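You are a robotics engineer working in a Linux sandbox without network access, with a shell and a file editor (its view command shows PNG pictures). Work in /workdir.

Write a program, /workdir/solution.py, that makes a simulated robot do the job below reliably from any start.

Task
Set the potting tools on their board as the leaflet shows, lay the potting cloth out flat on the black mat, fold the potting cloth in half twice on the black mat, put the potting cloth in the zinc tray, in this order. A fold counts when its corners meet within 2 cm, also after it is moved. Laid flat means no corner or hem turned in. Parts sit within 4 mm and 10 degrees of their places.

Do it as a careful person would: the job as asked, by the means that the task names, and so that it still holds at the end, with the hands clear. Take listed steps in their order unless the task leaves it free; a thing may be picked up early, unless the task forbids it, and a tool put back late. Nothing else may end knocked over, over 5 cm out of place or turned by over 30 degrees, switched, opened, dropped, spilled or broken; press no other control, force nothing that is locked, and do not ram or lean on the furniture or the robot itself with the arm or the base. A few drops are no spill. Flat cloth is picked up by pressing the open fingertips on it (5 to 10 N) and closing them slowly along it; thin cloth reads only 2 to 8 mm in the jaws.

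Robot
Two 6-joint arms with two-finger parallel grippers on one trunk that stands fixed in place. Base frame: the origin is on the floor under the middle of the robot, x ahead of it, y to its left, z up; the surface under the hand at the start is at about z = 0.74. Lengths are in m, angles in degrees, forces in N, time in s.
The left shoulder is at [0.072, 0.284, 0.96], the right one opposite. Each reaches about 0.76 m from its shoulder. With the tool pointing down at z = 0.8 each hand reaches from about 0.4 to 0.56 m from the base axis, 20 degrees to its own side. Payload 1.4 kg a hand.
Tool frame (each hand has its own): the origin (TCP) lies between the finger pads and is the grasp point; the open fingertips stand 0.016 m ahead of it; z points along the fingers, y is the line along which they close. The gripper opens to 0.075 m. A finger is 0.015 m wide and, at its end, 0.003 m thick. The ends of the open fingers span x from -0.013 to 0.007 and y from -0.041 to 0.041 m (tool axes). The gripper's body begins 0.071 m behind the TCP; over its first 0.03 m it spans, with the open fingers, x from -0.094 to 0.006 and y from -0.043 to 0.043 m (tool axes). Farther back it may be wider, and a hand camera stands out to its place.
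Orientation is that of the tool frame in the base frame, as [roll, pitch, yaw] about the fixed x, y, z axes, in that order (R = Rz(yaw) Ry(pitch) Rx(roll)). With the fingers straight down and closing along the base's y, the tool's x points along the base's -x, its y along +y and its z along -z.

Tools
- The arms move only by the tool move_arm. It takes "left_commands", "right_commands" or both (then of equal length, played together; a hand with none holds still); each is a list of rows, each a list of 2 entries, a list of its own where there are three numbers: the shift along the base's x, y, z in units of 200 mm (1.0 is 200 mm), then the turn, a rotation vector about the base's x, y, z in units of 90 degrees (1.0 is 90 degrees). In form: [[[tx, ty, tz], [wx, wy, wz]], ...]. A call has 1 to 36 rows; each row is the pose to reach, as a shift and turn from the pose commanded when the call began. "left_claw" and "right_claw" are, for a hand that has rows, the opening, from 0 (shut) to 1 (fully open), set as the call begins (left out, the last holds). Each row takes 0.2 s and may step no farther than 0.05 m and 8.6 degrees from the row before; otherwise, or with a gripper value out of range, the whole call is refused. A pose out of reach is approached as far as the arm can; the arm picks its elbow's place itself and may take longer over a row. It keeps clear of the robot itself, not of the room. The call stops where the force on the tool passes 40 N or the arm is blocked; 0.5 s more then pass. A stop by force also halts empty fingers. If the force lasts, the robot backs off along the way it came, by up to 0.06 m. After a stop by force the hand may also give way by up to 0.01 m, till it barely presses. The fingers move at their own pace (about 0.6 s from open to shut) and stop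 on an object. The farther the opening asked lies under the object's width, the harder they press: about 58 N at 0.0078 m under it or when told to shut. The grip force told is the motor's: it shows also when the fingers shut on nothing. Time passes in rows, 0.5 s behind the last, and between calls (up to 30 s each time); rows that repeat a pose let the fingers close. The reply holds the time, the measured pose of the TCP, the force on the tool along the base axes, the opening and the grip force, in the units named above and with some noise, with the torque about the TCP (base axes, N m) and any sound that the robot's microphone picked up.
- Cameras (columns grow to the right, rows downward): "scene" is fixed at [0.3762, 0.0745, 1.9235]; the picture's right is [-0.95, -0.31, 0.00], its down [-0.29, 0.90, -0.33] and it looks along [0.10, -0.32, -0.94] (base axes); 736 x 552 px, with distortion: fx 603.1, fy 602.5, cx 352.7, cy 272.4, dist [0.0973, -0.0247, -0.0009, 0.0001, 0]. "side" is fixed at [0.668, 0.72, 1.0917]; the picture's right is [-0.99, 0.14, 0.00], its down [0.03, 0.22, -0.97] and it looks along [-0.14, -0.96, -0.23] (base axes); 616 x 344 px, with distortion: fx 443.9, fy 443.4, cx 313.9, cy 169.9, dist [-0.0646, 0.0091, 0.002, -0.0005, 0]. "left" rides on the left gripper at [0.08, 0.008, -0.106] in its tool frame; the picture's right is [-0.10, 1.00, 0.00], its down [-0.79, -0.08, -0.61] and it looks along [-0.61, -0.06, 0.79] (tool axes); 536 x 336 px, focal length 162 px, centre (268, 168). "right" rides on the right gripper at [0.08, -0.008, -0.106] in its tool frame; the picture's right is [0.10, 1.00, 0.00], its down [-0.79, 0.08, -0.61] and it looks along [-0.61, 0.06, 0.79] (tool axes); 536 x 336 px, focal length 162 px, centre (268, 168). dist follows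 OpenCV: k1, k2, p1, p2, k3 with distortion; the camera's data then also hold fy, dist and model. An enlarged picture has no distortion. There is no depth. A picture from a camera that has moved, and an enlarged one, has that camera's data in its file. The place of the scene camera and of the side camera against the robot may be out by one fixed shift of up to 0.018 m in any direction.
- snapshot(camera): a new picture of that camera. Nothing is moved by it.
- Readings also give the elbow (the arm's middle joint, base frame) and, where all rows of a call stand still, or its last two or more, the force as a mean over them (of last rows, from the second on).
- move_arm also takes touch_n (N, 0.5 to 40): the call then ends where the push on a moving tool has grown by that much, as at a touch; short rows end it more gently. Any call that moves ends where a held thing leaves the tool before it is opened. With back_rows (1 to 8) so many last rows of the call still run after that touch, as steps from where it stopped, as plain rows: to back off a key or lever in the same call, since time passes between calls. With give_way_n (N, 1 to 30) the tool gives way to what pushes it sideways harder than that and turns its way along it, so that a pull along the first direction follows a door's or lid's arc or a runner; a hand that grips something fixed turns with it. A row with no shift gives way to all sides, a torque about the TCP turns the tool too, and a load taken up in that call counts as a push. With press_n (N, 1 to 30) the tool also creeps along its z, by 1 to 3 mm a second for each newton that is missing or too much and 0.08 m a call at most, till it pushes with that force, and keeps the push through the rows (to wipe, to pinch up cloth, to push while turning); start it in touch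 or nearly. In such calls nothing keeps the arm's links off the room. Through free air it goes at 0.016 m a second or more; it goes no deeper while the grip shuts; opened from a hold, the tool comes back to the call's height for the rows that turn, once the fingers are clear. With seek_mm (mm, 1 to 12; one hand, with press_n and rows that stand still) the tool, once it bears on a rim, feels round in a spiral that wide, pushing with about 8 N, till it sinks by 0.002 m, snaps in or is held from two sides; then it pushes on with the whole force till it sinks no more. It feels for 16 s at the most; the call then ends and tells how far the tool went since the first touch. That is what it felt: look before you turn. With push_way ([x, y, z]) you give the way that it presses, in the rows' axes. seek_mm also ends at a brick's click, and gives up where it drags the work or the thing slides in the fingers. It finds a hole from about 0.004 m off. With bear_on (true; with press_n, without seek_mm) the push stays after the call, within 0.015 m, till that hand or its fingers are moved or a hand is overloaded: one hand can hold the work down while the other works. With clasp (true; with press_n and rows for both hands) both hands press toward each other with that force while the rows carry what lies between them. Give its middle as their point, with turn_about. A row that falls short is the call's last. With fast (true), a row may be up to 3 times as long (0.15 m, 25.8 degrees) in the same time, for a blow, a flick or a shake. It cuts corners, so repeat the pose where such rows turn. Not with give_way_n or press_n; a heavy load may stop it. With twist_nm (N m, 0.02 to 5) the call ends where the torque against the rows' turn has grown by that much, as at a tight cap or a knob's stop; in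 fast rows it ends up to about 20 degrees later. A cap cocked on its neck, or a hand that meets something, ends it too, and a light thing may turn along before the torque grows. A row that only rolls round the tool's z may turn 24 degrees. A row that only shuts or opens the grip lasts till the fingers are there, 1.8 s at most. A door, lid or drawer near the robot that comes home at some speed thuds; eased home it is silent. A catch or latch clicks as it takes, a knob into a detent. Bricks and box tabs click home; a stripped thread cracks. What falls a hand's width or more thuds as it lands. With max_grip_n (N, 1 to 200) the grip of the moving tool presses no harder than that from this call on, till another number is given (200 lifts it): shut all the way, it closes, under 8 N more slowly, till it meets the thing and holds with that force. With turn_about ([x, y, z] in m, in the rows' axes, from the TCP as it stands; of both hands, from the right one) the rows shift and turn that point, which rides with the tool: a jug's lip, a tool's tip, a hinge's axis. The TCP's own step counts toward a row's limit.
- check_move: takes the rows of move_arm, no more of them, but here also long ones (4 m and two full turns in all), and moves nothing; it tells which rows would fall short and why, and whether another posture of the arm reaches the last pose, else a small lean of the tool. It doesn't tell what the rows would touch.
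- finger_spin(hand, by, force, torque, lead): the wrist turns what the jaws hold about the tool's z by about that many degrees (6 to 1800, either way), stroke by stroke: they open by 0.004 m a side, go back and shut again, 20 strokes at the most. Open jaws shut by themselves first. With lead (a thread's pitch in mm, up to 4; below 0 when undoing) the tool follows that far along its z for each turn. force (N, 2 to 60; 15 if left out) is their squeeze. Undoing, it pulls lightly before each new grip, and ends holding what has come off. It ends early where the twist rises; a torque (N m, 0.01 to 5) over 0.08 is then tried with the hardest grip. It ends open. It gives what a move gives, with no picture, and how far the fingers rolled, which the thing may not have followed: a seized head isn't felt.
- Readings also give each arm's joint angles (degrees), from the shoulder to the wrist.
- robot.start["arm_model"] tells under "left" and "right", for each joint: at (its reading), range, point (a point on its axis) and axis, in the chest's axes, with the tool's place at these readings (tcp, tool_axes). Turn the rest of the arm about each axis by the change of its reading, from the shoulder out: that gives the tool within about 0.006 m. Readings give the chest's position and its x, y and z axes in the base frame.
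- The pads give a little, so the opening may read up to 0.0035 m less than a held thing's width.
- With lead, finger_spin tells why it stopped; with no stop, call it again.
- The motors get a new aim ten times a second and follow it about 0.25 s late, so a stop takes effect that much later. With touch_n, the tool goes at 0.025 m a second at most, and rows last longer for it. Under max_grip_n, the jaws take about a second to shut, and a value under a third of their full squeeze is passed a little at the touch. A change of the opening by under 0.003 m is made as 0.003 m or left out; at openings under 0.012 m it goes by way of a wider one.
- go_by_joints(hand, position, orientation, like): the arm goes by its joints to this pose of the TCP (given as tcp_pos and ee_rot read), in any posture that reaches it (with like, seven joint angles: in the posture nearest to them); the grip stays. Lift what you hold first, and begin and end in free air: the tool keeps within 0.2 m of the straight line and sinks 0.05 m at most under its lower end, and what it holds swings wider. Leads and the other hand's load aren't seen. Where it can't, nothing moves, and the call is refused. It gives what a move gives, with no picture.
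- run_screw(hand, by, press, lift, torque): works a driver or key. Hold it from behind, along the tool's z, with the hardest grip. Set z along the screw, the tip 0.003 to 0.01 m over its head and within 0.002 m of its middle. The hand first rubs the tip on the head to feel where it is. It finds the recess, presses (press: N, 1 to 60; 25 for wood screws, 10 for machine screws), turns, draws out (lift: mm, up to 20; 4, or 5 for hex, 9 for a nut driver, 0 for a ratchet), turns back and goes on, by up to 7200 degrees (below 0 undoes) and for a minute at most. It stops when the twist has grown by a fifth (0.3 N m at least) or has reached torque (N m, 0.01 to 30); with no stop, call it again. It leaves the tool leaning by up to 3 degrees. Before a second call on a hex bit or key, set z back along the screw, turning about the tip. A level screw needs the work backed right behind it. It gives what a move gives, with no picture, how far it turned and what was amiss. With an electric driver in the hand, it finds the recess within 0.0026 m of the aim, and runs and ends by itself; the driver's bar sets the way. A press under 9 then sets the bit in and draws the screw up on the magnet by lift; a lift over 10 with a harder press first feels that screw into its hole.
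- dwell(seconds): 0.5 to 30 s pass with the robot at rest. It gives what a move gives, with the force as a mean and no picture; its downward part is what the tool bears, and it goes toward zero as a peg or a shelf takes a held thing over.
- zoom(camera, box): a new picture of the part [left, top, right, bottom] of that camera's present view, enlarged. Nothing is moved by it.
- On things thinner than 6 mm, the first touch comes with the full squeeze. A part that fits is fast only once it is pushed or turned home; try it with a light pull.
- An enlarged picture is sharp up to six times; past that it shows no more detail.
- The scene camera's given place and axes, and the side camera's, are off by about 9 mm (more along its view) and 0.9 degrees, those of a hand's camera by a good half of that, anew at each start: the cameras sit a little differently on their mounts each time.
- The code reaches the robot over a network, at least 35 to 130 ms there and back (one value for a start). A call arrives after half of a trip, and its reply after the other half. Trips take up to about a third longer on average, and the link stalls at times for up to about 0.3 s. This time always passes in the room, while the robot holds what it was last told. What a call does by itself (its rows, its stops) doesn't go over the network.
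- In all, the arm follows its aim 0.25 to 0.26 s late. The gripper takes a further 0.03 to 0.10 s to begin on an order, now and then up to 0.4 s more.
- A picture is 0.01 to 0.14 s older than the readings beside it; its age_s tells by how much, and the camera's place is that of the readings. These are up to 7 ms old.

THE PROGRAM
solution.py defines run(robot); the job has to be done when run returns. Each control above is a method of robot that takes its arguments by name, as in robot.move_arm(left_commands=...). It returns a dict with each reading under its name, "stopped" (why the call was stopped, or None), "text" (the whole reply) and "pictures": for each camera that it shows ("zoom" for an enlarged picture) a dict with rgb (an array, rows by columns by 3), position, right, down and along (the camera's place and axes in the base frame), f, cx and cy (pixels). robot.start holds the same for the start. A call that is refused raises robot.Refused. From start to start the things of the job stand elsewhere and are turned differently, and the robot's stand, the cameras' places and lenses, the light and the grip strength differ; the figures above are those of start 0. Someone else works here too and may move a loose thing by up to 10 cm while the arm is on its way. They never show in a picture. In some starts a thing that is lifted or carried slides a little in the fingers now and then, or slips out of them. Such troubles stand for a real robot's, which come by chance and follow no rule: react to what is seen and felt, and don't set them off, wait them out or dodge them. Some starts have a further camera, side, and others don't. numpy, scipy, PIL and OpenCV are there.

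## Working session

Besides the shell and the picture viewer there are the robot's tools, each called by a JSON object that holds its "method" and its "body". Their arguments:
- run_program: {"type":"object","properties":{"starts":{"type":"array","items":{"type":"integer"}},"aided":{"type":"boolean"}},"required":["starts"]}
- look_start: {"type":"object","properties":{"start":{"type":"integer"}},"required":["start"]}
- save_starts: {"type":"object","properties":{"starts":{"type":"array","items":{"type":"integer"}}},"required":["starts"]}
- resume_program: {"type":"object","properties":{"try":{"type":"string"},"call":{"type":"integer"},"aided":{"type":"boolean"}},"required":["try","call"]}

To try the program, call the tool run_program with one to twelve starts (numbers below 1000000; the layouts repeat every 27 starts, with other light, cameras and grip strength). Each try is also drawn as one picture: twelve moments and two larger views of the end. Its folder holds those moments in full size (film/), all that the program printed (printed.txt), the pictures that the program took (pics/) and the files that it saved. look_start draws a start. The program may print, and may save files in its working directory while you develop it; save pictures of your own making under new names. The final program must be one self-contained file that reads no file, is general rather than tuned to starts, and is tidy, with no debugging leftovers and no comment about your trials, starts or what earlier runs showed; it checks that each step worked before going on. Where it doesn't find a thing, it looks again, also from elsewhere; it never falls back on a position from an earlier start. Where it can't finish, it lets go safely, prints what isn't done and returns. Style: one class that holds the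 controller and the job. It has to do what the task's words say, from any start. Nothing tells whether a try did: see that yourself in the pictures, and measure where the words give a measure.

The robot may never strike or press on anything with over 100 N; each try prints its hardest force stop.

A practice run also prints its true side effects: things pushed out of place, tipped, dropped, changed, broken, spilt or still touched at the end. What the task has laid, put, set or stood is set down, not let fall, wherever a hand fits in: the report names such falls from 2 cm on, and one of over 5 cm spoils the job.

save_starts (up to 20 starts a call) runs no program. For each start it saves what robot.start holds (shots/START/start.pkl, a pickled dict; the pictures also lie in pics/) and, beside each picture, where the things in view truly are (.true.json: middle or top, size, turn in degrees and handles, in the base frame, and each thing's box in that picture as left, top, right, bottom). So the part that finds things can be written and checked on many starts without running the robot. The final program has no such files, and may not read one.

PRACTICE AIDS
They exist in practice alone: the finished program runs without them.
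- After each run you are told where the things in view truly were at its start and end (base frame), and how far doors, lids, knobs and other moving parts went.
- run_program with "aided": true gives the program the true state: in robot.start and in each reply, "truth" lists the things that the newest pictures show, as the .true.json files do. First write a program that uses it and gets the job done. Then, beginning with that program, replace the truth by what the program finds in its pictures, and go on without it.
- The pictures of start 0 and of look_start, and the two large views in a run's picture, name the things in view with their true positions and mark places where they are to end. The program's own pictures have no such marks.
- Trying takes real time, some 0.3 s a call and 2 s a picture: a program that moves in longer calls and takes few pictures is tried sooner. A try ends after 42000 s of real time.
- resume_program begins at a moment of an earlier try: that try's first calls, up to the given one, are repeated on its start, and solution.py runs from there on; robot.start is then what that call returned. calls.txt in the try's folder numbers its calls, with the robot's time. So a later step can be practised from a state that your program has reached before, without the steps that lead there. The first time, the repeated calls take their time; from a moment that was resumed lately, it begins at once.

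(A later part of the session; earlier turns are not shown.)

```bash
cd /workdir && cat src/e_cloth_vision.py src/p_cloth.py
```

```text
# ---------------------------------------------------------------- seeing the cloth

CLOTH_SIDE = 0.365
STRIPE_PERIOD, STRIPE_WIDTH, STRIPE_INSETS = 0.0465, 0.003, (0.005, 0.027)
PLAN_STEP = 0.001
PINCH_GAP = 0.04


def across(v):
    """The level vector a quarter turn to the left."""
    v = np.asarray(v, float)
    return np.stack([-v[..., 1], v[..., 0]], -1)


def plan_points(middle, half):
    ticks = np.arange(-half, half, PLAN_STEP)
    return np.stack(np.meshgrid(middle[0] + ticks, middle[1] + ticks), -1)


def plan_sample(view, layer, points):
    return sample(layer, (np.asarray(points)[..., :2] - view.origin) / PLAN_STEP)


def cloth_view(origin, tones, unknown, near=None):
    """The cloth in a plan of colour tones: its mask, its outline (anticlockwise, every 2 mm) and its stripes."""
    smooth = cv2.GaussianBlur(tones, (0, 0), 1.0)
    warm = (smooth[..., 0] - smooth[..., 1] > 0.17) & (smooth[..., 0] > 0.035) & (smooth[..., 0] < 0.6) & ~unknown
    warm = cv2.morphologyEx(warm.astype(np.uint8), cv2.MORPH_OPEN, np.ones((5, 5), np.uint8))
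    contours = cv2.findContours(cv2.morphologyEx(warm, cv2.MORPH_CLOSE, np.ones((3, 3), np.uint8)), cv2.RETR_EXTERNAL,
                                cv2.CHAIN_APPROX_NONE)[0]
    contours = [c for c in contours if cv2.contourArea(c) > 0.002 / PLAN_STEP ** 2]
    if not contours:
        return None
    contour = max(contours, key=lambda c: cv2.contourArea(c) if near is None
                  else cv2.pointPolygonTest(c, ((near - origin) / PLAN_STEP).tolist(), True))
    mask = cv2.fillPoly(np.zeros_like(warm), [contour], 1).astype(np.float32)
    line = ndimage.gaussian_filter1d(contour[:, 0].astype(float), 1.5, axis=0, mode="wrap")
    line = line if cv2.contourArea(contour, True) > 0 else line[::-1]
    run = np.r_[0, np.cumsum(np.linalg.norm(np.diff(line, axis=0, append=line[:1]), axis=1))]
    outline = np.stack([np.interp(np.arange(0, run[-1], 2.0), run[:-1], c, period=run[-1]) for c in line.T], 1)
    view = NS(origin=np.asarray(origin), mask=mask, red=smooth[..., 0].copy(), bright=smooth[..., 2].copy(),
              outline=origin + outline * PLAN_STEP, share=float(mask.sum()) * (PLAN_STEP / CLOTH_SIDE) ** 2,
              middle=origin + np.argwhere(mask).mean(0)[::-1] * PLAN_STEP,
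              depth=cv2.distanceTransform(mask.astype(np.uint8), cv2.DIST_L2, 5) * PLAN_STEP,
              unknown=cv2.dilate(unknown.astype(np.float32), np.ones((9, 9), np.uint8)))
    view.corners = outline_corners(view)
    return view


def stripe_match(view, tip, sides, size=0.046):
    """How well the stripes by a corner run as they do at one of the cloth's own corners, and that corner's insets."""
    ticks = np.arange(0.003, size, 0.0015)
    grid = tip + ticks[:, None, None] * sides[0] + ticks[None, :, None] * sides[1]
    inside = plan_sample(view, view.depth, grid) > 0.002
    if inside.mean() < 0.5:
        return 0.0, (0, 0)
    red = plan_sample(view, view.red, grid)[inside]
    red = unit(np.minimum(red, np.percentile(red, 92)) - np.minimum(red, np.percentile(red, 92)).mean())
    phases = np.add.outer(STRIPE_INSETS, np.linspace(-0.004, 0.004, 5)).ravel()
    off = (ticks - phases[:, None] + STRIPE_PERIOD / 2) % STRIPE_PERIOD - STRIPE_PERIOD / 2
    stripes = np.exp(-0.5 * (off / STRIPE_WIDTH) ** 2)
    models = np.maximum(stripes[:, None, :, None], stripes[None, :, None, :])[:, :, inside]
    models = models - models.mean(2, keepdims=True)
    scores = models @ red / (np.linalg.norm(models, axis=2) + 1e-9)
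    i, j = np.unravel_index(scores.argmax(), scores.shape)
    return float(scores[i, j]), (int(i >= 5), int(j >= 5))


def outline_corners(view):
    """The points of the outline that stick out, each rated as a corner of the cloth's own (0 to 1)."""
    P = view.outline
    ahead, behind = (np.roll(P, -s * 15, 0) - np.roll(P, -s * 2, 0) for s in (1, -1))
    opening = np.arctan2((across(ahead) * behind).sum(1), (ahead * behind).sum(1)) % (2 * math.pi)
    chord = np.linalg.norm(np.roll(P, -10, 0) - np.roll(P, 10, 0), axis=1) + (opening > 2.5)
    corners = []
    for i in np.flatnonzero((chord == ndimage.minimum_filter1d(chord, 17, mode="wrap")) & (opening < 2.4)):
        lines, bend = [], 0.0
        for s in (1, -1):
            arc = P[(i + s * np.arange(3, 20)) % len(P)]
            _, spread, axes = np.linalg.svd(arc - arc.mean(0))
            lines.append((arc.mean(0), axes[0] * np.sign(axes[0] @ (arc[-1] - arc[0]))))
            bend = max(bend, spread[1] / math.sqrt(len(arc)))
        (a, u), (b, v) = lines
        angle = math.atan2(across(u) @ v, u @ v) % (2 * math.pi)
        tip = a + u * (across(v) @ (b - a)) / (across(v) @ u) if 0.5 < angle < 2.5 else P[i]
        blunt = float(np.linalg.norm(P - tip, axis=1).min())
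        tip = tip if blunt < 0.008 else P[i]
        stripes, insets = stripe_match(view, tip, (u, v)) if 0.9 < angle < 2.2 else (0.0, (0, 0))
        own = (np.clip((stripes - 0.3) / 0.35, 0, 1) * np.clip(1.5 - abs(angle - math.pi / 2) / 0.4, 0, 1)
               * np.clip(1.6 - blunt / 0.006, 0, 1) * np.clip(1.6 - bend / 0.002, 0.2, 1))
        if not plan_sample(view, view.unknown, P[None, i:i + 1])[0, 0]:
            corners.append(NS(tip=tip, sides=(u, v), angle=angle, insets=insets, own=float(own), index=i, stripes=stripes, blunt=blunt, bend=bend))
    return corners


def grip_by_corner(view, corner, along, gap, play=0.5):
    """The place next to a corner where both fingertips, closing about along a heading, stand on the cloth."""
    places = corner.tip + box_grid((0, 0), (0.07, 0.07), 0.002)[:, :2]
    best = None
    for off in np.linspace(-play, play, 5):
        u = direction(along + off)
        prints = np.array([a * (gap / 2 + 0.0015) * u + b * across(u) for a in (-1, 1) for b in (-0.006, 0.006)])
        margin = plan_sample(view, view.depth, places[:, None] + prints).min(1)
        cost = np.linalg.norm(places - corner.tip, axis=1) + 20 * np.maximum(0.005 - margin, 0) + 0.025 * abs(off)
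        if best is None or cost.min() < best.cost:
            best = NS(point=places[cost.argmin()], along=along + off, cost=float(cost.min()))
    return best


def hem_between(view, a, b):
    """Whether the outline runs nearly straight from one corner to the other."""
    count, u = len(view.outline), unit(b.tip - a.tip)
    for start, end in ((a.index, b.index), (b.index, a.index)):
        arc = view.outline[(start + np.arange((end - start) % count + 1)) % count]
        if np.abs((arc - a.tip) @ across(u)).max() < 0.03:
            return True
    return False

    # ------------------------------------------------------------ handling the cloth

    def zoom_on(self, name, points):
        """An enlarged picture that holds these points."""
        if name in HANDS:
            whole = NS(T=self.where(name) @ true_mount(name, self.errors[name]), **HAND_LENS)
        else:
            whole = moved_camera(self.scene, self.scene_pose)
        pixels, size = project(whole, points), 2 * whole.c + 1 if name in HANDS else whole.rgb.shape[1::-1]
        return self.picture(name, [*np.clip(pixels.min(0), 0, np.subtract(size, 30)), *np.clip(pixels.max(0), 30, size)])

    def look_at_cloth(self, name="scene", near=None, half=0.36):
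        """The cloth as a camera shows it round the mat or round a place, or None."""
        grid = lift_to(plan_points(self.mat[:2, 3] if near is None else near, half), MAT_Z + 0.002)
        cam = self.zoom_on(name, grid[::len(grid) - 1, ::len(grid) - 1].reshape(-1, 3))
        hidden = cam.covered.astype(np.uint8)
        paint_hull(hidden, cam, apply(self.board, box_corners([0, 0, -0.01], [*BOARD_HALF + 0.003, 0.011])))
        for part in [s for parts in self.dev_things.values() for s in parts]:
            paint_hull(hidden, cam, apply(part.T, box_corners([0, 0, 0], part.half + part.radius * np.array([1, 1, 0]))))
        pixels = project(cam, grid)
        tones, unknown = sample(cam.tones, pixels), (sample(hidden, pixels) > 0) | ~in_view(cam, pixels)
        unknown[[0, -1]] = unknown[:, [0, -1]] = True
        unknown |= apply(inverse(self.table_frame()), grid)[..., 0] < -MAT_HALF[0] - 0.012
        on_mat = (np.abs(apply(inverse(self.mat), grid)[..., :2]) < MAT_HALF).all(2)
        bare = on_mat & ~unknown & (tones[..., 0] - tones[..., 1] < 0.13)
        if bare.sum() > 2000:
            tones[..., :2] -= np.median(tones[bare], 0)[:2] - 0.02
        view = cloth_view(grid[0, 0, :2], tones, unknown, near)
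        if view: view.rgb = sample(cam.rgb, pixels); view.tones = tones; view.unk = unknown  # DEV
        return view

    def pinch_pose(self, hand, point, along, gap, play=0.2):
        """The best tool pose that sets both fingertips on the mat, closing about along a heading, and its cost."""
        options = [(off, hand_axes(along + off + side, lean)) for off in np.linspace(-play, play, 3)
                   for side in (-math.pi / 2, math.pi / 2) for lean in np.radians(np.arange(-32, 37, 4))]
        T = tip_poses(np.array([R for _, R in options]), lift_to(point, MAT_Z))
        slack, room = self.pose_quality(hand, T, gap, skip=("table", OTHER[hand]))
        slack = np.minimum(slack, self.angles_for(hand, pose(p=0.06 * UP) @ T)[1])
        cost = (3 * np.abs([off for off, _ in options]) + 4 * (1 + T[:, 2, 2]) + 4 * np.maximum(0.25 - slack, 0)
                + 60 * np.maximum(0.025 - room, 0) + 50 * ((slack < 0.03) | (room < 0.006)))
        return T[cost.argmin()], float(cost.min())

    def work_jaws(self, hands, gap, rows=1, **options):
        """Sets the opening while the arms keep their aim."""
        call = {}
        for h in hands:
            call[h + "_commands"], call[h + "_claw"] = [[[0, 0, 0], [0, 0, 0]]] * rows, min(1.0, gap / FULL_GAP)
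        self.reading = self.robot.move_arm(**call, **options)
        if self.reading["stopped"]:
            for h in hands:
                self.aim[h], self.aim_lost[h] = self.motor_angles(h), True

    def pressing(self, hand, force, steps):
        """Presses the fingertips down while the jaws go through steps of (opening, rows, grip)."""
        aimed, lead = tool_pose(hand, self.aim[hand]), give(hand, self.motor_angles(hand))
        for gap, rows, grip in steps:
            self.work_jaws([hand], gap, rows, max_grip_n=grip, press_n=force, push_way=unit(lead).tolist())
            self.trail.append(self.tip(hand))  # DEV
        if not self.reading["stopped"]:
            tip = apply(tool_pose(hand, self.motor_angles(hand)), FINGERTIP)
            depth = (tip[2] + (force + 3) * lead[2] - apply(aimed, FINGERTIP)[2]) / lead[2]
            self.aim[hand], self.aim_lost[hand] = solve_arm(hand, shifted(aimed, depth * lead))[0], True

    def pinch(self, hand, T, gap):
        """Presses the open fingertips on the cloth and shuts them slowly; tells whether they hold cloth."""
        self.follow({hand: [shifted(T, 0.012 * UP)]}, 0.03)
        self.settle(hand, shifted(T, 0.012 * UP), 0.0015, 2)
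        self.follow({hand: [shifted(T, 0.002 * UP)]}, 0.008, free=False, still=0)
        self.trail = [self.tip(hand)]  # DEV
        self.pressing(hand, 7, [(gap, 2, 6), (0, 1, 6), (0, 1, 25)])
        self.follow({hand: [shifted(self.where(hand), 0.025 * UP)]}, 0.015)
        log('   pinch', hand, 'lean', round(np.degrees(np.arccos(-T[2, 2]))), self.gap(hand), np.round((np.array(self.trail + [self.tip(hand)]) - apply(T, FINGERTIP)) * 1e3).astype(int).tolist())  # DEV
        return self.holds_cloth(hand)

    def holds_cloth(self, hand):
        return 0.001 < self.gap(hand) < 0.02

    def let_go(self, hands, gap=0.04):
        self.work_jaws(hands, gap)
        self.follow({h: [shifted(self.where(h), 0.07 * UP)] for h in hands}, 0.025, still=0)

    def stretch(self, longest):
        """Draws the hands apart until the cloth between them is taut; gives the length that it has between them."""
        poses = {h: self.where(h) for h in HANDS}
        span = self.tip("left") - self.tip("right")
        wanted = reached = norm(span)
        while wanted < longest and wanted - reached < 0.02 and all(map(self.holds_cloth, HANDS)):
            wanted += 0.03
            self.follow({h: [shifted(poses[h], SIDE[h] * unit(span) * (wanted - norm(span)) / 2)] for h in HANDS}, 0.02, free=False)
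            reached = norm(self.tip("left") - self.tip("right"))
        log('   stretch %.3f -> %.3f %.3f' % (norm(span), wanted, reached), self.gap('left'), self.gap('right'))  # DEV
        return reached - 0.6 * (wanted - reached)

    # ------------------------------------------------------------ laying the cloth down

    def ground_costs(self):
        """A map of how unfit each place round the mat is for the cloth, and one of the room that a hand has there."""
        grid = box_grid(self.mat[:2, 3], (0.6, 0.6), 0.01, MAT_Z + 0.008)
        parts = self.furniture()
        tall = [s for name, group in self.dev_things.items() for s in group if s.half[2] > 0.015]

        def away(solids, z=0.0):
            return np.min([distance_to(s, grid + z * UP) for s in solids] + [np.ones(len(grid))], 0)

        def within(distance, margin):
            return np.clip(1 - distance / margin, 0, 1)

        off_mat = distance_to(solid(self.mat, (*MAT_HALF, 0.1)), grid)
        platform = away([solid(pose(p=PLATFORM[0]), PLATFORM[1] + [0, 0, 0.1])])
        front = apply(inverse(self.table_frame()), grid)[:, 0] + MAT_HALF[0] + 0.012
        cost = (np.clip(off_mat / 0.015 + 0.5, 0, 1) + 8 * np.maximum(off_mat, 0) + 6 * within(away(parts["tray"]), 0.015)
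                + 15 * within(away(parts["board"]), 0.02) + 15 * within(away(tall), 0.06) + 6 * within(platform, 0.02)
                + 6 * within(away(parts["leaflet"], 0.03), 0.02) + 4 * within(front, 0.01))
        room = np.min([away(parts["tray"] + parts["board"]), away(tall) - 0.03, platform - 0.02, front + 0.01], 0)
        return NS(origin=grid[0, :2], cost=cost.reshape(121, 121), room=room.reshape(121, 121))

    def lay_options(self, hands, span, outline, drag):
        """Places to lay the cloth, best first. The hands end a span apart; outline(s) is the cloth's half width s behind them."""
        ground = self.ground_costs()

        def lookup(layer, points):
            i = np.clip(np.round((points - ground.origin) / 0.01).astype(int), 0, 120)
            return layer[i[..., 0], i[..., 1]]

        behind, widths = np.array(outline).T
        s = np.linspace(behind[0], behind[-1], 13)
        shape = np.array([(-b, w * k) for b, w in zip(s, np.interp(s, behind, widths)) for k in np.linspace(-1, 1, 13)])
        trail = shape[-13:] - [drag, 0]
        middles = box_grid(self.mat[:2, 3], (0.15, 0.15), 0.01)[:, :2]
        options = []
        for way in heading(self.mat[:, 0]) + np.radians(np.arange(0, 360, 10)):
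            m = direction(way)
            axes, fronts = np.array([m, across(m)]), middles + m * behind[-1] / 2
            common = (lookup(ground.cost, fronts[:, None] + shape @ axes).mean(1)
                      + 0.04 * lookup(ground.cost, fronts[:, None] + trail @ axes).mean(1)
                      + 0.1 * np.linalg.norm(middles - self.mat[:2, 3], axis=1))
            for side in (1, -1) if len(hands) == 2 else (0,):
                if side * m[0] < -0.2:
                    continue
                cost, ends = common + 0.1 * (1 - side * m[0]) * abs(side), {}
                for h in hands:
                    ends[h] = fronts + side * SIDE[h] * across(m) * span / 2
                    last, first = (np.linalg.norm(p - SHOULDER[h][:2], axis=1) for p in (ends[h], ends[h] - m * behind[-1]))
                    cost = cost + (4 * np.maximum(last - 0.63, 0) + 20 * np.maximum(last - 0.68, 0) + 6 * np.maximum(0.2 - last, 0)
                                   + 3 * np.maximum(first - 0.63, 0) + 20 * np.maximum(first - 0.72, 0) + 6 * np.maximum(0.19 - first, 0)
                                   + 12 * np.maximum(0.03 - lookup(ground.room, ends[h]), 0))
                k = cost.argmin()
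                options.append(NS(cost=float(cost[k]), way=m, side=side, ends={h: ends[h][k] for h in hands}))
        return sorted(options, key=lambda o: o.cost)

    def lay_route(self, end, way, length, drag, ground=MAT_Z):
        """Where a hand goes to trail hanging cloth of this length onto the ground and to end at a place."""
        steps = [(-length - drag - 0.015, length + 0.035), (-length - drag, length - 0.02), (-length + 0.02, length - 0.04),
                 (-0.025, 0.025), (0.0, 0.005)]
        return [np.r_[end + s * way, ground + z] for s, z in steps]

    def lay_down(self, options, length, grips):
        """Takes the hanging cloth to the first place that the arms can serve and lays it there; gives that place."""
        starts = {h: self.where(h) for h in grips}
        for option, drag in [(o, d) for o in options[:4] for d in (0.07, 0.035, 0.0)] + [(o, 0.0) for o in options[4:12]]:
            routes = {h: self.lay_route(option.ends[h], option.way, length, drag) for h in grips}
            if any(distance_to(solid(pose(p=PLATFORM[0]), PLATFORM[1] + [0, 0, 1]), r[0]) < 0.025 for r in routes.values()):
                continue
            axes = {h: [turn([0, 0, heading(-option.way) - grips[h].inward]) @ grips[h].axes] * 5 for h in grips}
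            plans, cost = self.plan_routes(starts, routes, axes)
            if cost < 50:
                log('   lay', 'way %.0f' % np.degrees(heading(option.way)), 'cost %.2f %.1f' % (option.cost, cost), 'drag', drag, 'len %.2f' % length, list(option.ends.values()))  # DEV
                self.follow(plans, 0.03, free=False)
                return option
        return None

    # ------------------------------------------------------------ spreading the cloth

    def choose_grips(self, view, trailing, rng, noise):
        """The two points of the outline that are most worth holding, each with its hand."""
        def worth(c):
            out = c.tip - view.middle
            return (c.own + 0.25 * np.clip((2.0 - c.angle) / 0.5, 0, 1) + 1.5 * norm(out) + rng.normal(0, noise)
                    + (0.3 * np.clip(unit(out) @ trailing, -0.5, 0.5) if trailing is not None else 0))

        rated = [(worth(c), c) for c in view.corners]
        pairs = []
        for (worth_a, a), (worth_b, b) in itertools.permutations(rated, 2):
            span = a.tip - b.tip
            length = norm(span)
            score = worth_a + worth_b - 8 * max(0.2 - length, 0) - 0.35 * (1 - span[1] / length)
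            if view.share > 0.35:
                score += 0.6 * (0.28 < length < 0.41 and hem_between(view, a, b)) - 1.2 * (length > 0.42)
            if span[1] > -0.3 * length and length > 0.1:
                pairs.append((score, {"left": a, "right": b}))
        best = None
        for score, pair in sorted(pairs, key=lambda p: -p[0])[:10]:
            if best is not None and score < best[0]:
                break
            grips = {h: self.corner_grip(h, view, pair[h], pair[OTHER[h]].tip) for h in HANDS}
            score -= sum(0.15 * g.effort + 8 * max(g.cost - 0.04, 0) for g in grips.values())
            if max(g.effort for g in grips.values()) < 50 and (best is None or score > best[0]):
                if self.arms_apart({h: grips[h].pose[None] for h in HANDS}, PINCH_GAP).min() > 0.015:
                    best = (score, grips)

    def corner_grip(self, hand, view, corner, toward):
        """A pinch at a corner that closes along the hem leading toward another place."""
        other = unit(toward - corner.tip)
        along = max(corner.sides, key=lambda s: s @ other) if corner.angle > 1.1 else unit(sum(corner.sides))
        best = None
        for k, way in enumerate([along, unit(sum(corner.sides)), across(along)]):
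            grip = grip_by_corner(view, corner, heading(way), PINCH_GAP, 0.0 if corner.own > 0.5 and k != 1 else 0.5)
            grip.pose, grip.effort = self.pinch_pose(hand, grip.point, grip.along, PINCH_GAP)
            grip.effort += 1.5 * k
            best = grip if best is None or grip.effort < best.effort else best
            if best.effort < 1.5:
                break
        best.corner, best.toward, best.axes = corner, toward, best.pose[:3, :3]
        return best

    def take_corner(self, hand, grip):
        """Looks at a corner once more and pinches it; gives the grip that holds, or None."""
        for attempt in range(3):
            view = self.look_at_cloth("scene", grip.corner.tip, 0.12)
            seen = [c for c in (view.corners if view else []) if norm(c.tip - grip.corner.tip) < 0.045]
            if not seen:
                self.travel(hand, shifted(grip.pose, 0.1 * UP), PINCH_GAP)
                view = self.look_at_cloth(hand, grip.corner.tip, 0.1)
                seen = [c for c in (view.corners if view else []) if norm(c.tip - grip.corner.tip) < 0.045]
                log('   hand cam', hand, len(seen))  # DEV
            if seen:
                corner = min(seen, key=lambda c: norm(c.tip - grip.corner.tip) - 0.015 * c.own)
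                again = self.corner_grip(hand, view, corner, grip.toward)
                log('   moved', hand, np.round((again.point - grip.point) * 1e3), 'own %.1f' % corner.own)  # DEV
                grip = again if again.effort < 50 else grip
            inside = unit(sum(grip.corner.sides))
            T = shifted(grip.pose, np.r_[0.006 * attempt * inside, 0])
            self.travel(hand, shifted(T, 0.07 * UP), PINCH_GAP + 0.005 * attempt, still=0)
            if self.pinch(hand, T, PINCH_GAP + 0.005 * attempt):
                return grip
            self.let_go([hand], PINCH_GAP)
        return None

    def spread_once(self, view, grips):
        """Takes the cloth by two corners, draws it taut and lays it down; gives the way that its free side trails."""
        held = {}
        for hand in sorted(grips, key=lambda h: -grips[h].corner.own):
            grip = self.take_corner(hand, grips[hand])
            if grip is None:
                break
            held[hand] = grip
            if len(held) == 1:
                self.carry({hand: [self.tip(hand) + np.r_[0.02 * unit(grip.toward - grip.point), 0]]}, still=0)
        if len(held) < 2:
            if held: self.let_go(list(held))
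            return None
        span = held["left"].point - held["right"].point
        middle = (held["left"].point + held["right"].point) / 2
        inward = across(unit(span))
        side = -np.sign((view.middle - middle) @ inward)
        firm = abs((view.middle - middle) @ inward) > 0.05
        width = norm(self.tip("left") - self.tip("right"))
        first = self.lay_options(HANDS, 0.28, [(-0.01, 0.185), (0.35, 0.185)], 0.07)[0]
        line = first.ends["left"] - first.ends["right"]
        over = (first.ends["left"] + first.ends["right"]) / 2 - 0.18 * first.way
        up = {h: np.r_[self.tip(h)[:2] + 0.3 * (view.middle - middle), MAT_Z + 0.16] for h in HANDS}
        high = {h: np.r_[over + SIDE[h] * unit(line) * max(width, min(width + 0.04, 0.2)) / 2, MAT_Z + 0.41] for h in HANDS}
        swing = turn([0, 0, wrap(heading(line) - heading(span))])
        if not self.carry({h: [up[h], high[h]] for h in HANDS}, {h: [held[h].axes, swing @ held[h].axes] for h in HANDS}):
            log('   NO LIFT')  # DEV
            self.let_go(HANDS)
            return None
        width = self.stretch(0.47)
        dev_hang(self)  # DEV
        length = float(np.interp(width, [0.15, 0.25, 0.33, 0.40], [0.42, 0.355, 0.35, 0.27]))
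        outline = [(-0.012, max(width / 2 + 0.04, 0.15)), (length, np.interp(width, [0.32, 0.38], [0.185, 0.02]))]
        options = self.lay_options(HANDS, width, outline, 0.07)
        for option in options:
            option.cost += (0.6 if firm else 0.0) * (option.side == side)
        options.sort(key=lambda o: o.cost)
        for h in HANDS:
            held[h].inward = heading(span) + options[0].side * math.pi / 2
        options = [o for o in options if o.side == options[0].side]
        log('   flip', firm, options[0].side == side)  # DEV
        laid = self.lay_down(options, length, held)
        dev_end(self)  # DEV
        self.let_go(HANDS)
        return laid and -laid.way
```

```bash
cd /workdir; cat exp/clib.py exp/d2.py; cat fm.py fm2.py mk.sh
```

```text
def draw_view(v,truth=None):
    im=np.ascontiguousarray(v.rgb[::-1]);H=im.shape[0]
    def px(p): q=(np.asarray(p)[:2]-v.origin)/PLAN_STEP;return int(q[0]),int(H-1-q[1])
    for c in v.corners:
        col=(0,255,0) if c.own>.5 else (255,128,0) if c.own>.1 else (0,128,255)
        for s in c.sides: cv2.line(im,px(c.tip),px(c.tip+.02*s),col,1)
    if truth is not None:
        for k,p in enumerate(truth): cv2.putText(im,str(k),px(p),0,.5,(0,255,255))
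    for p in getattr(v,'marks',[]): cv2.circle(im,px(p),3,(255,0,255),-1)
    return im[60:-60,60:-60]
def true_corners(j): return np.array(j.robot.truth['potting cloth']['own_corners'])
def top(j,label=''):
    if not hasattr(j,'backdrop'): j.backdrop=None
    v=j.look_at_cloth();t=j.robot.truth['potting cloth'];C=true_corners(j)
    frame(draw_view(v,C),'%s %.2f %.2f'%(label,t['lies_open'],v.share))
    log(label,'corners',np.round(C*1e3).astype(int).tolist(),t['lies_open'],t['top_z'],'t %.0f'%j.reading['clock'],'n',j.robot.n)
    return v,C
def side(j,label='',name='side',box=None):
    frame(j.picture(name,box).rgb,label)
    log(label,'corners',np.round(true_corners(j)*1e3).astype(int).tolist(),'tips',j.tip('left'),j.tip('right'),j.gap('left'),j.gap('right'))
def side_zoom(j,label,p,half=.08):
    c=camera_of(j.robot.snapshot(camera='side')['pictures']['side']);side(j,label,'side',box_round(c,box_corners(p,half),0))
def hem_pinch(j,h,tip,u,n,gap=.035,inset=.006,end=.009):
    for k in range(3):
        p=tip+u*(gap/2+end)+n*(inset+.003*k)
        T,c=j.pinch_pose(h,p,heading(u),gap,.1);ok=j.pinch(h,T,gap)
        log(h,'pinch cost %.1f'%c,'lean',round(np.degrees(np.arccos(-T[2,2]))),ok,j.gap(h),(j.pressed-apply(T,FINGERTIP))*1e3,(j.shut-apply(T,FINGERTIP))*1e3,(j.tip(h)-j.shut)*1e3)
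        frame(j.picture(h,[188,90,348,190]).rgb,'lift')
        if ok: return True
        j.work_jaws([h],gap)
def dev_hang(j):
    j.robot.snapshot(camera='left');log('   hang',np.round(true_corners(j)*1e3).astype(int).tolist(),j.tip('left'),j.tip('right'))
def dev_end(j): pass
def tray_things(j):
    T=j.robot.truth;d={}
    for n,t in T.items():
        if 'size' in t and any(k in n for k in ('bottle','blower','tub','spool')): d[n]=[solid(pose(p=t['centre']),(0,0,t['size'][2]/2),t['size'][0]/2)]
        elif 'mini' in n: d[n]=[solid(flat_pose(*t['centre'],math.radians(t['yaw'])),np.array(t['size'])/2)]
    return d
def keep_view(j,v,k):
    pickle.dump(dict(origin=v.origin,tones=v.tones.astype(np.float16),unk=v.unk,rgb=v.rgb,truth=j.robot.truth['potting cloth']),open('v_%s.pkl'%k,'wb'))
def times(j): log('real',{k:round(v) for k,v in j.robot.real.items()},'cpu %.0f'%time.process_time())
def run(robot):
    j=PottingJob(Counted(robot))
    j.park(); j.survey(); m=j.calibrate(); j.dev_things=tray_things(j); log('calib',m.max()); checkpoint(j)
    rng=np.random.default_rng(0);trailing=None;fails=0
    for k in range(6):
        v=j.look_at_cloth();t=j.robot.truth['potting cloth'];keep_view(j,v,k)
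        done=t['lies_open']>.96 and sum(c.own>.5 for c in v.corners)>=4
        g=None if done or k==5 else j.choose_grips(v,trailing,rng,.05+.15*fails)
        if g: v.marks=[x.point for x in g.values()]
        frame(draw_view(v,true_corners(j)),'%d %.2f %.2f'%(k,t['lies_open'],v.share))
        log('ROUND',k,t['lies_open'],np.round(true_corners(j)*1e3).astype(int).tolist(),'t %.0f'%j.reading['clock'])
        if done or k==5: break
        trailing=j.spread_once(v,g) if g else None
        fails=fails+1 if trailing is None else 0
        j.park();checkpoint(j)
    times(j)
import sys,glob,os
from tools_m import montage
d=sorted(glob.glob('/workdir/runs/*'));k=os.path.basename(d[-1])[:3] if len(sys.argv)<4 else sys.argv[3]
ds=[x for x in d if os.path.basename(x).startswith(k)]
cols=int(sys.argv[1]) if len(sys.argv)>1 else 3; sc=float(sys.argv[2]) if len(sys.argv)>2 else .7
F=[];L=[]
for x in ds:
    print('==',x[14:]);print(open(x+'/dev.txt').read()[-(9000//len(ds)):])
    f=sorted(glob.glob(x+'/f_*.png'));F+=f;L+=['\n\n'+x[18:]]*len(f)
print(len(F),'frames')
if F: montage(F,'/workdir/tmp/m.png',cols,sc,L)
import sys,glob,os
from tools_m import montage
import numpy as np
d=sorted(glob.glob('/workdir/runs/*'));k=os.path.basename(d[-1])[:3] if len(sys.argv)<5 else sys.argv[4]
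ds=sorted([x for x in d if os.path.basename(x).startswith(k)],key=lambda x:int(x.split('start')[-1]))
sc=float(sys.argv[1]);a,b=int(sys.argv[2]),int(sys.argv[3])
R=[sorted(glob.glob(x+'/f_*.png')) for x in ds[a:b]];n=max(map(len,R));F=[];L=[]
for x,f in zip(ds[a:b],R): F+=f+[np.zeros((8,8,3),np.uint8)]*(n-len(f));L+=['\n'+x[18:]]+['']*(n-1)
montage(F,'/workdir/tmp/m.png',n,sc,L)
#!/bin/bash
cd /workdir; cat src/[a-y]_*.py exp/devhead.py $(for n in "$@"; do echo exp/$n.py; done) > solution.py
```

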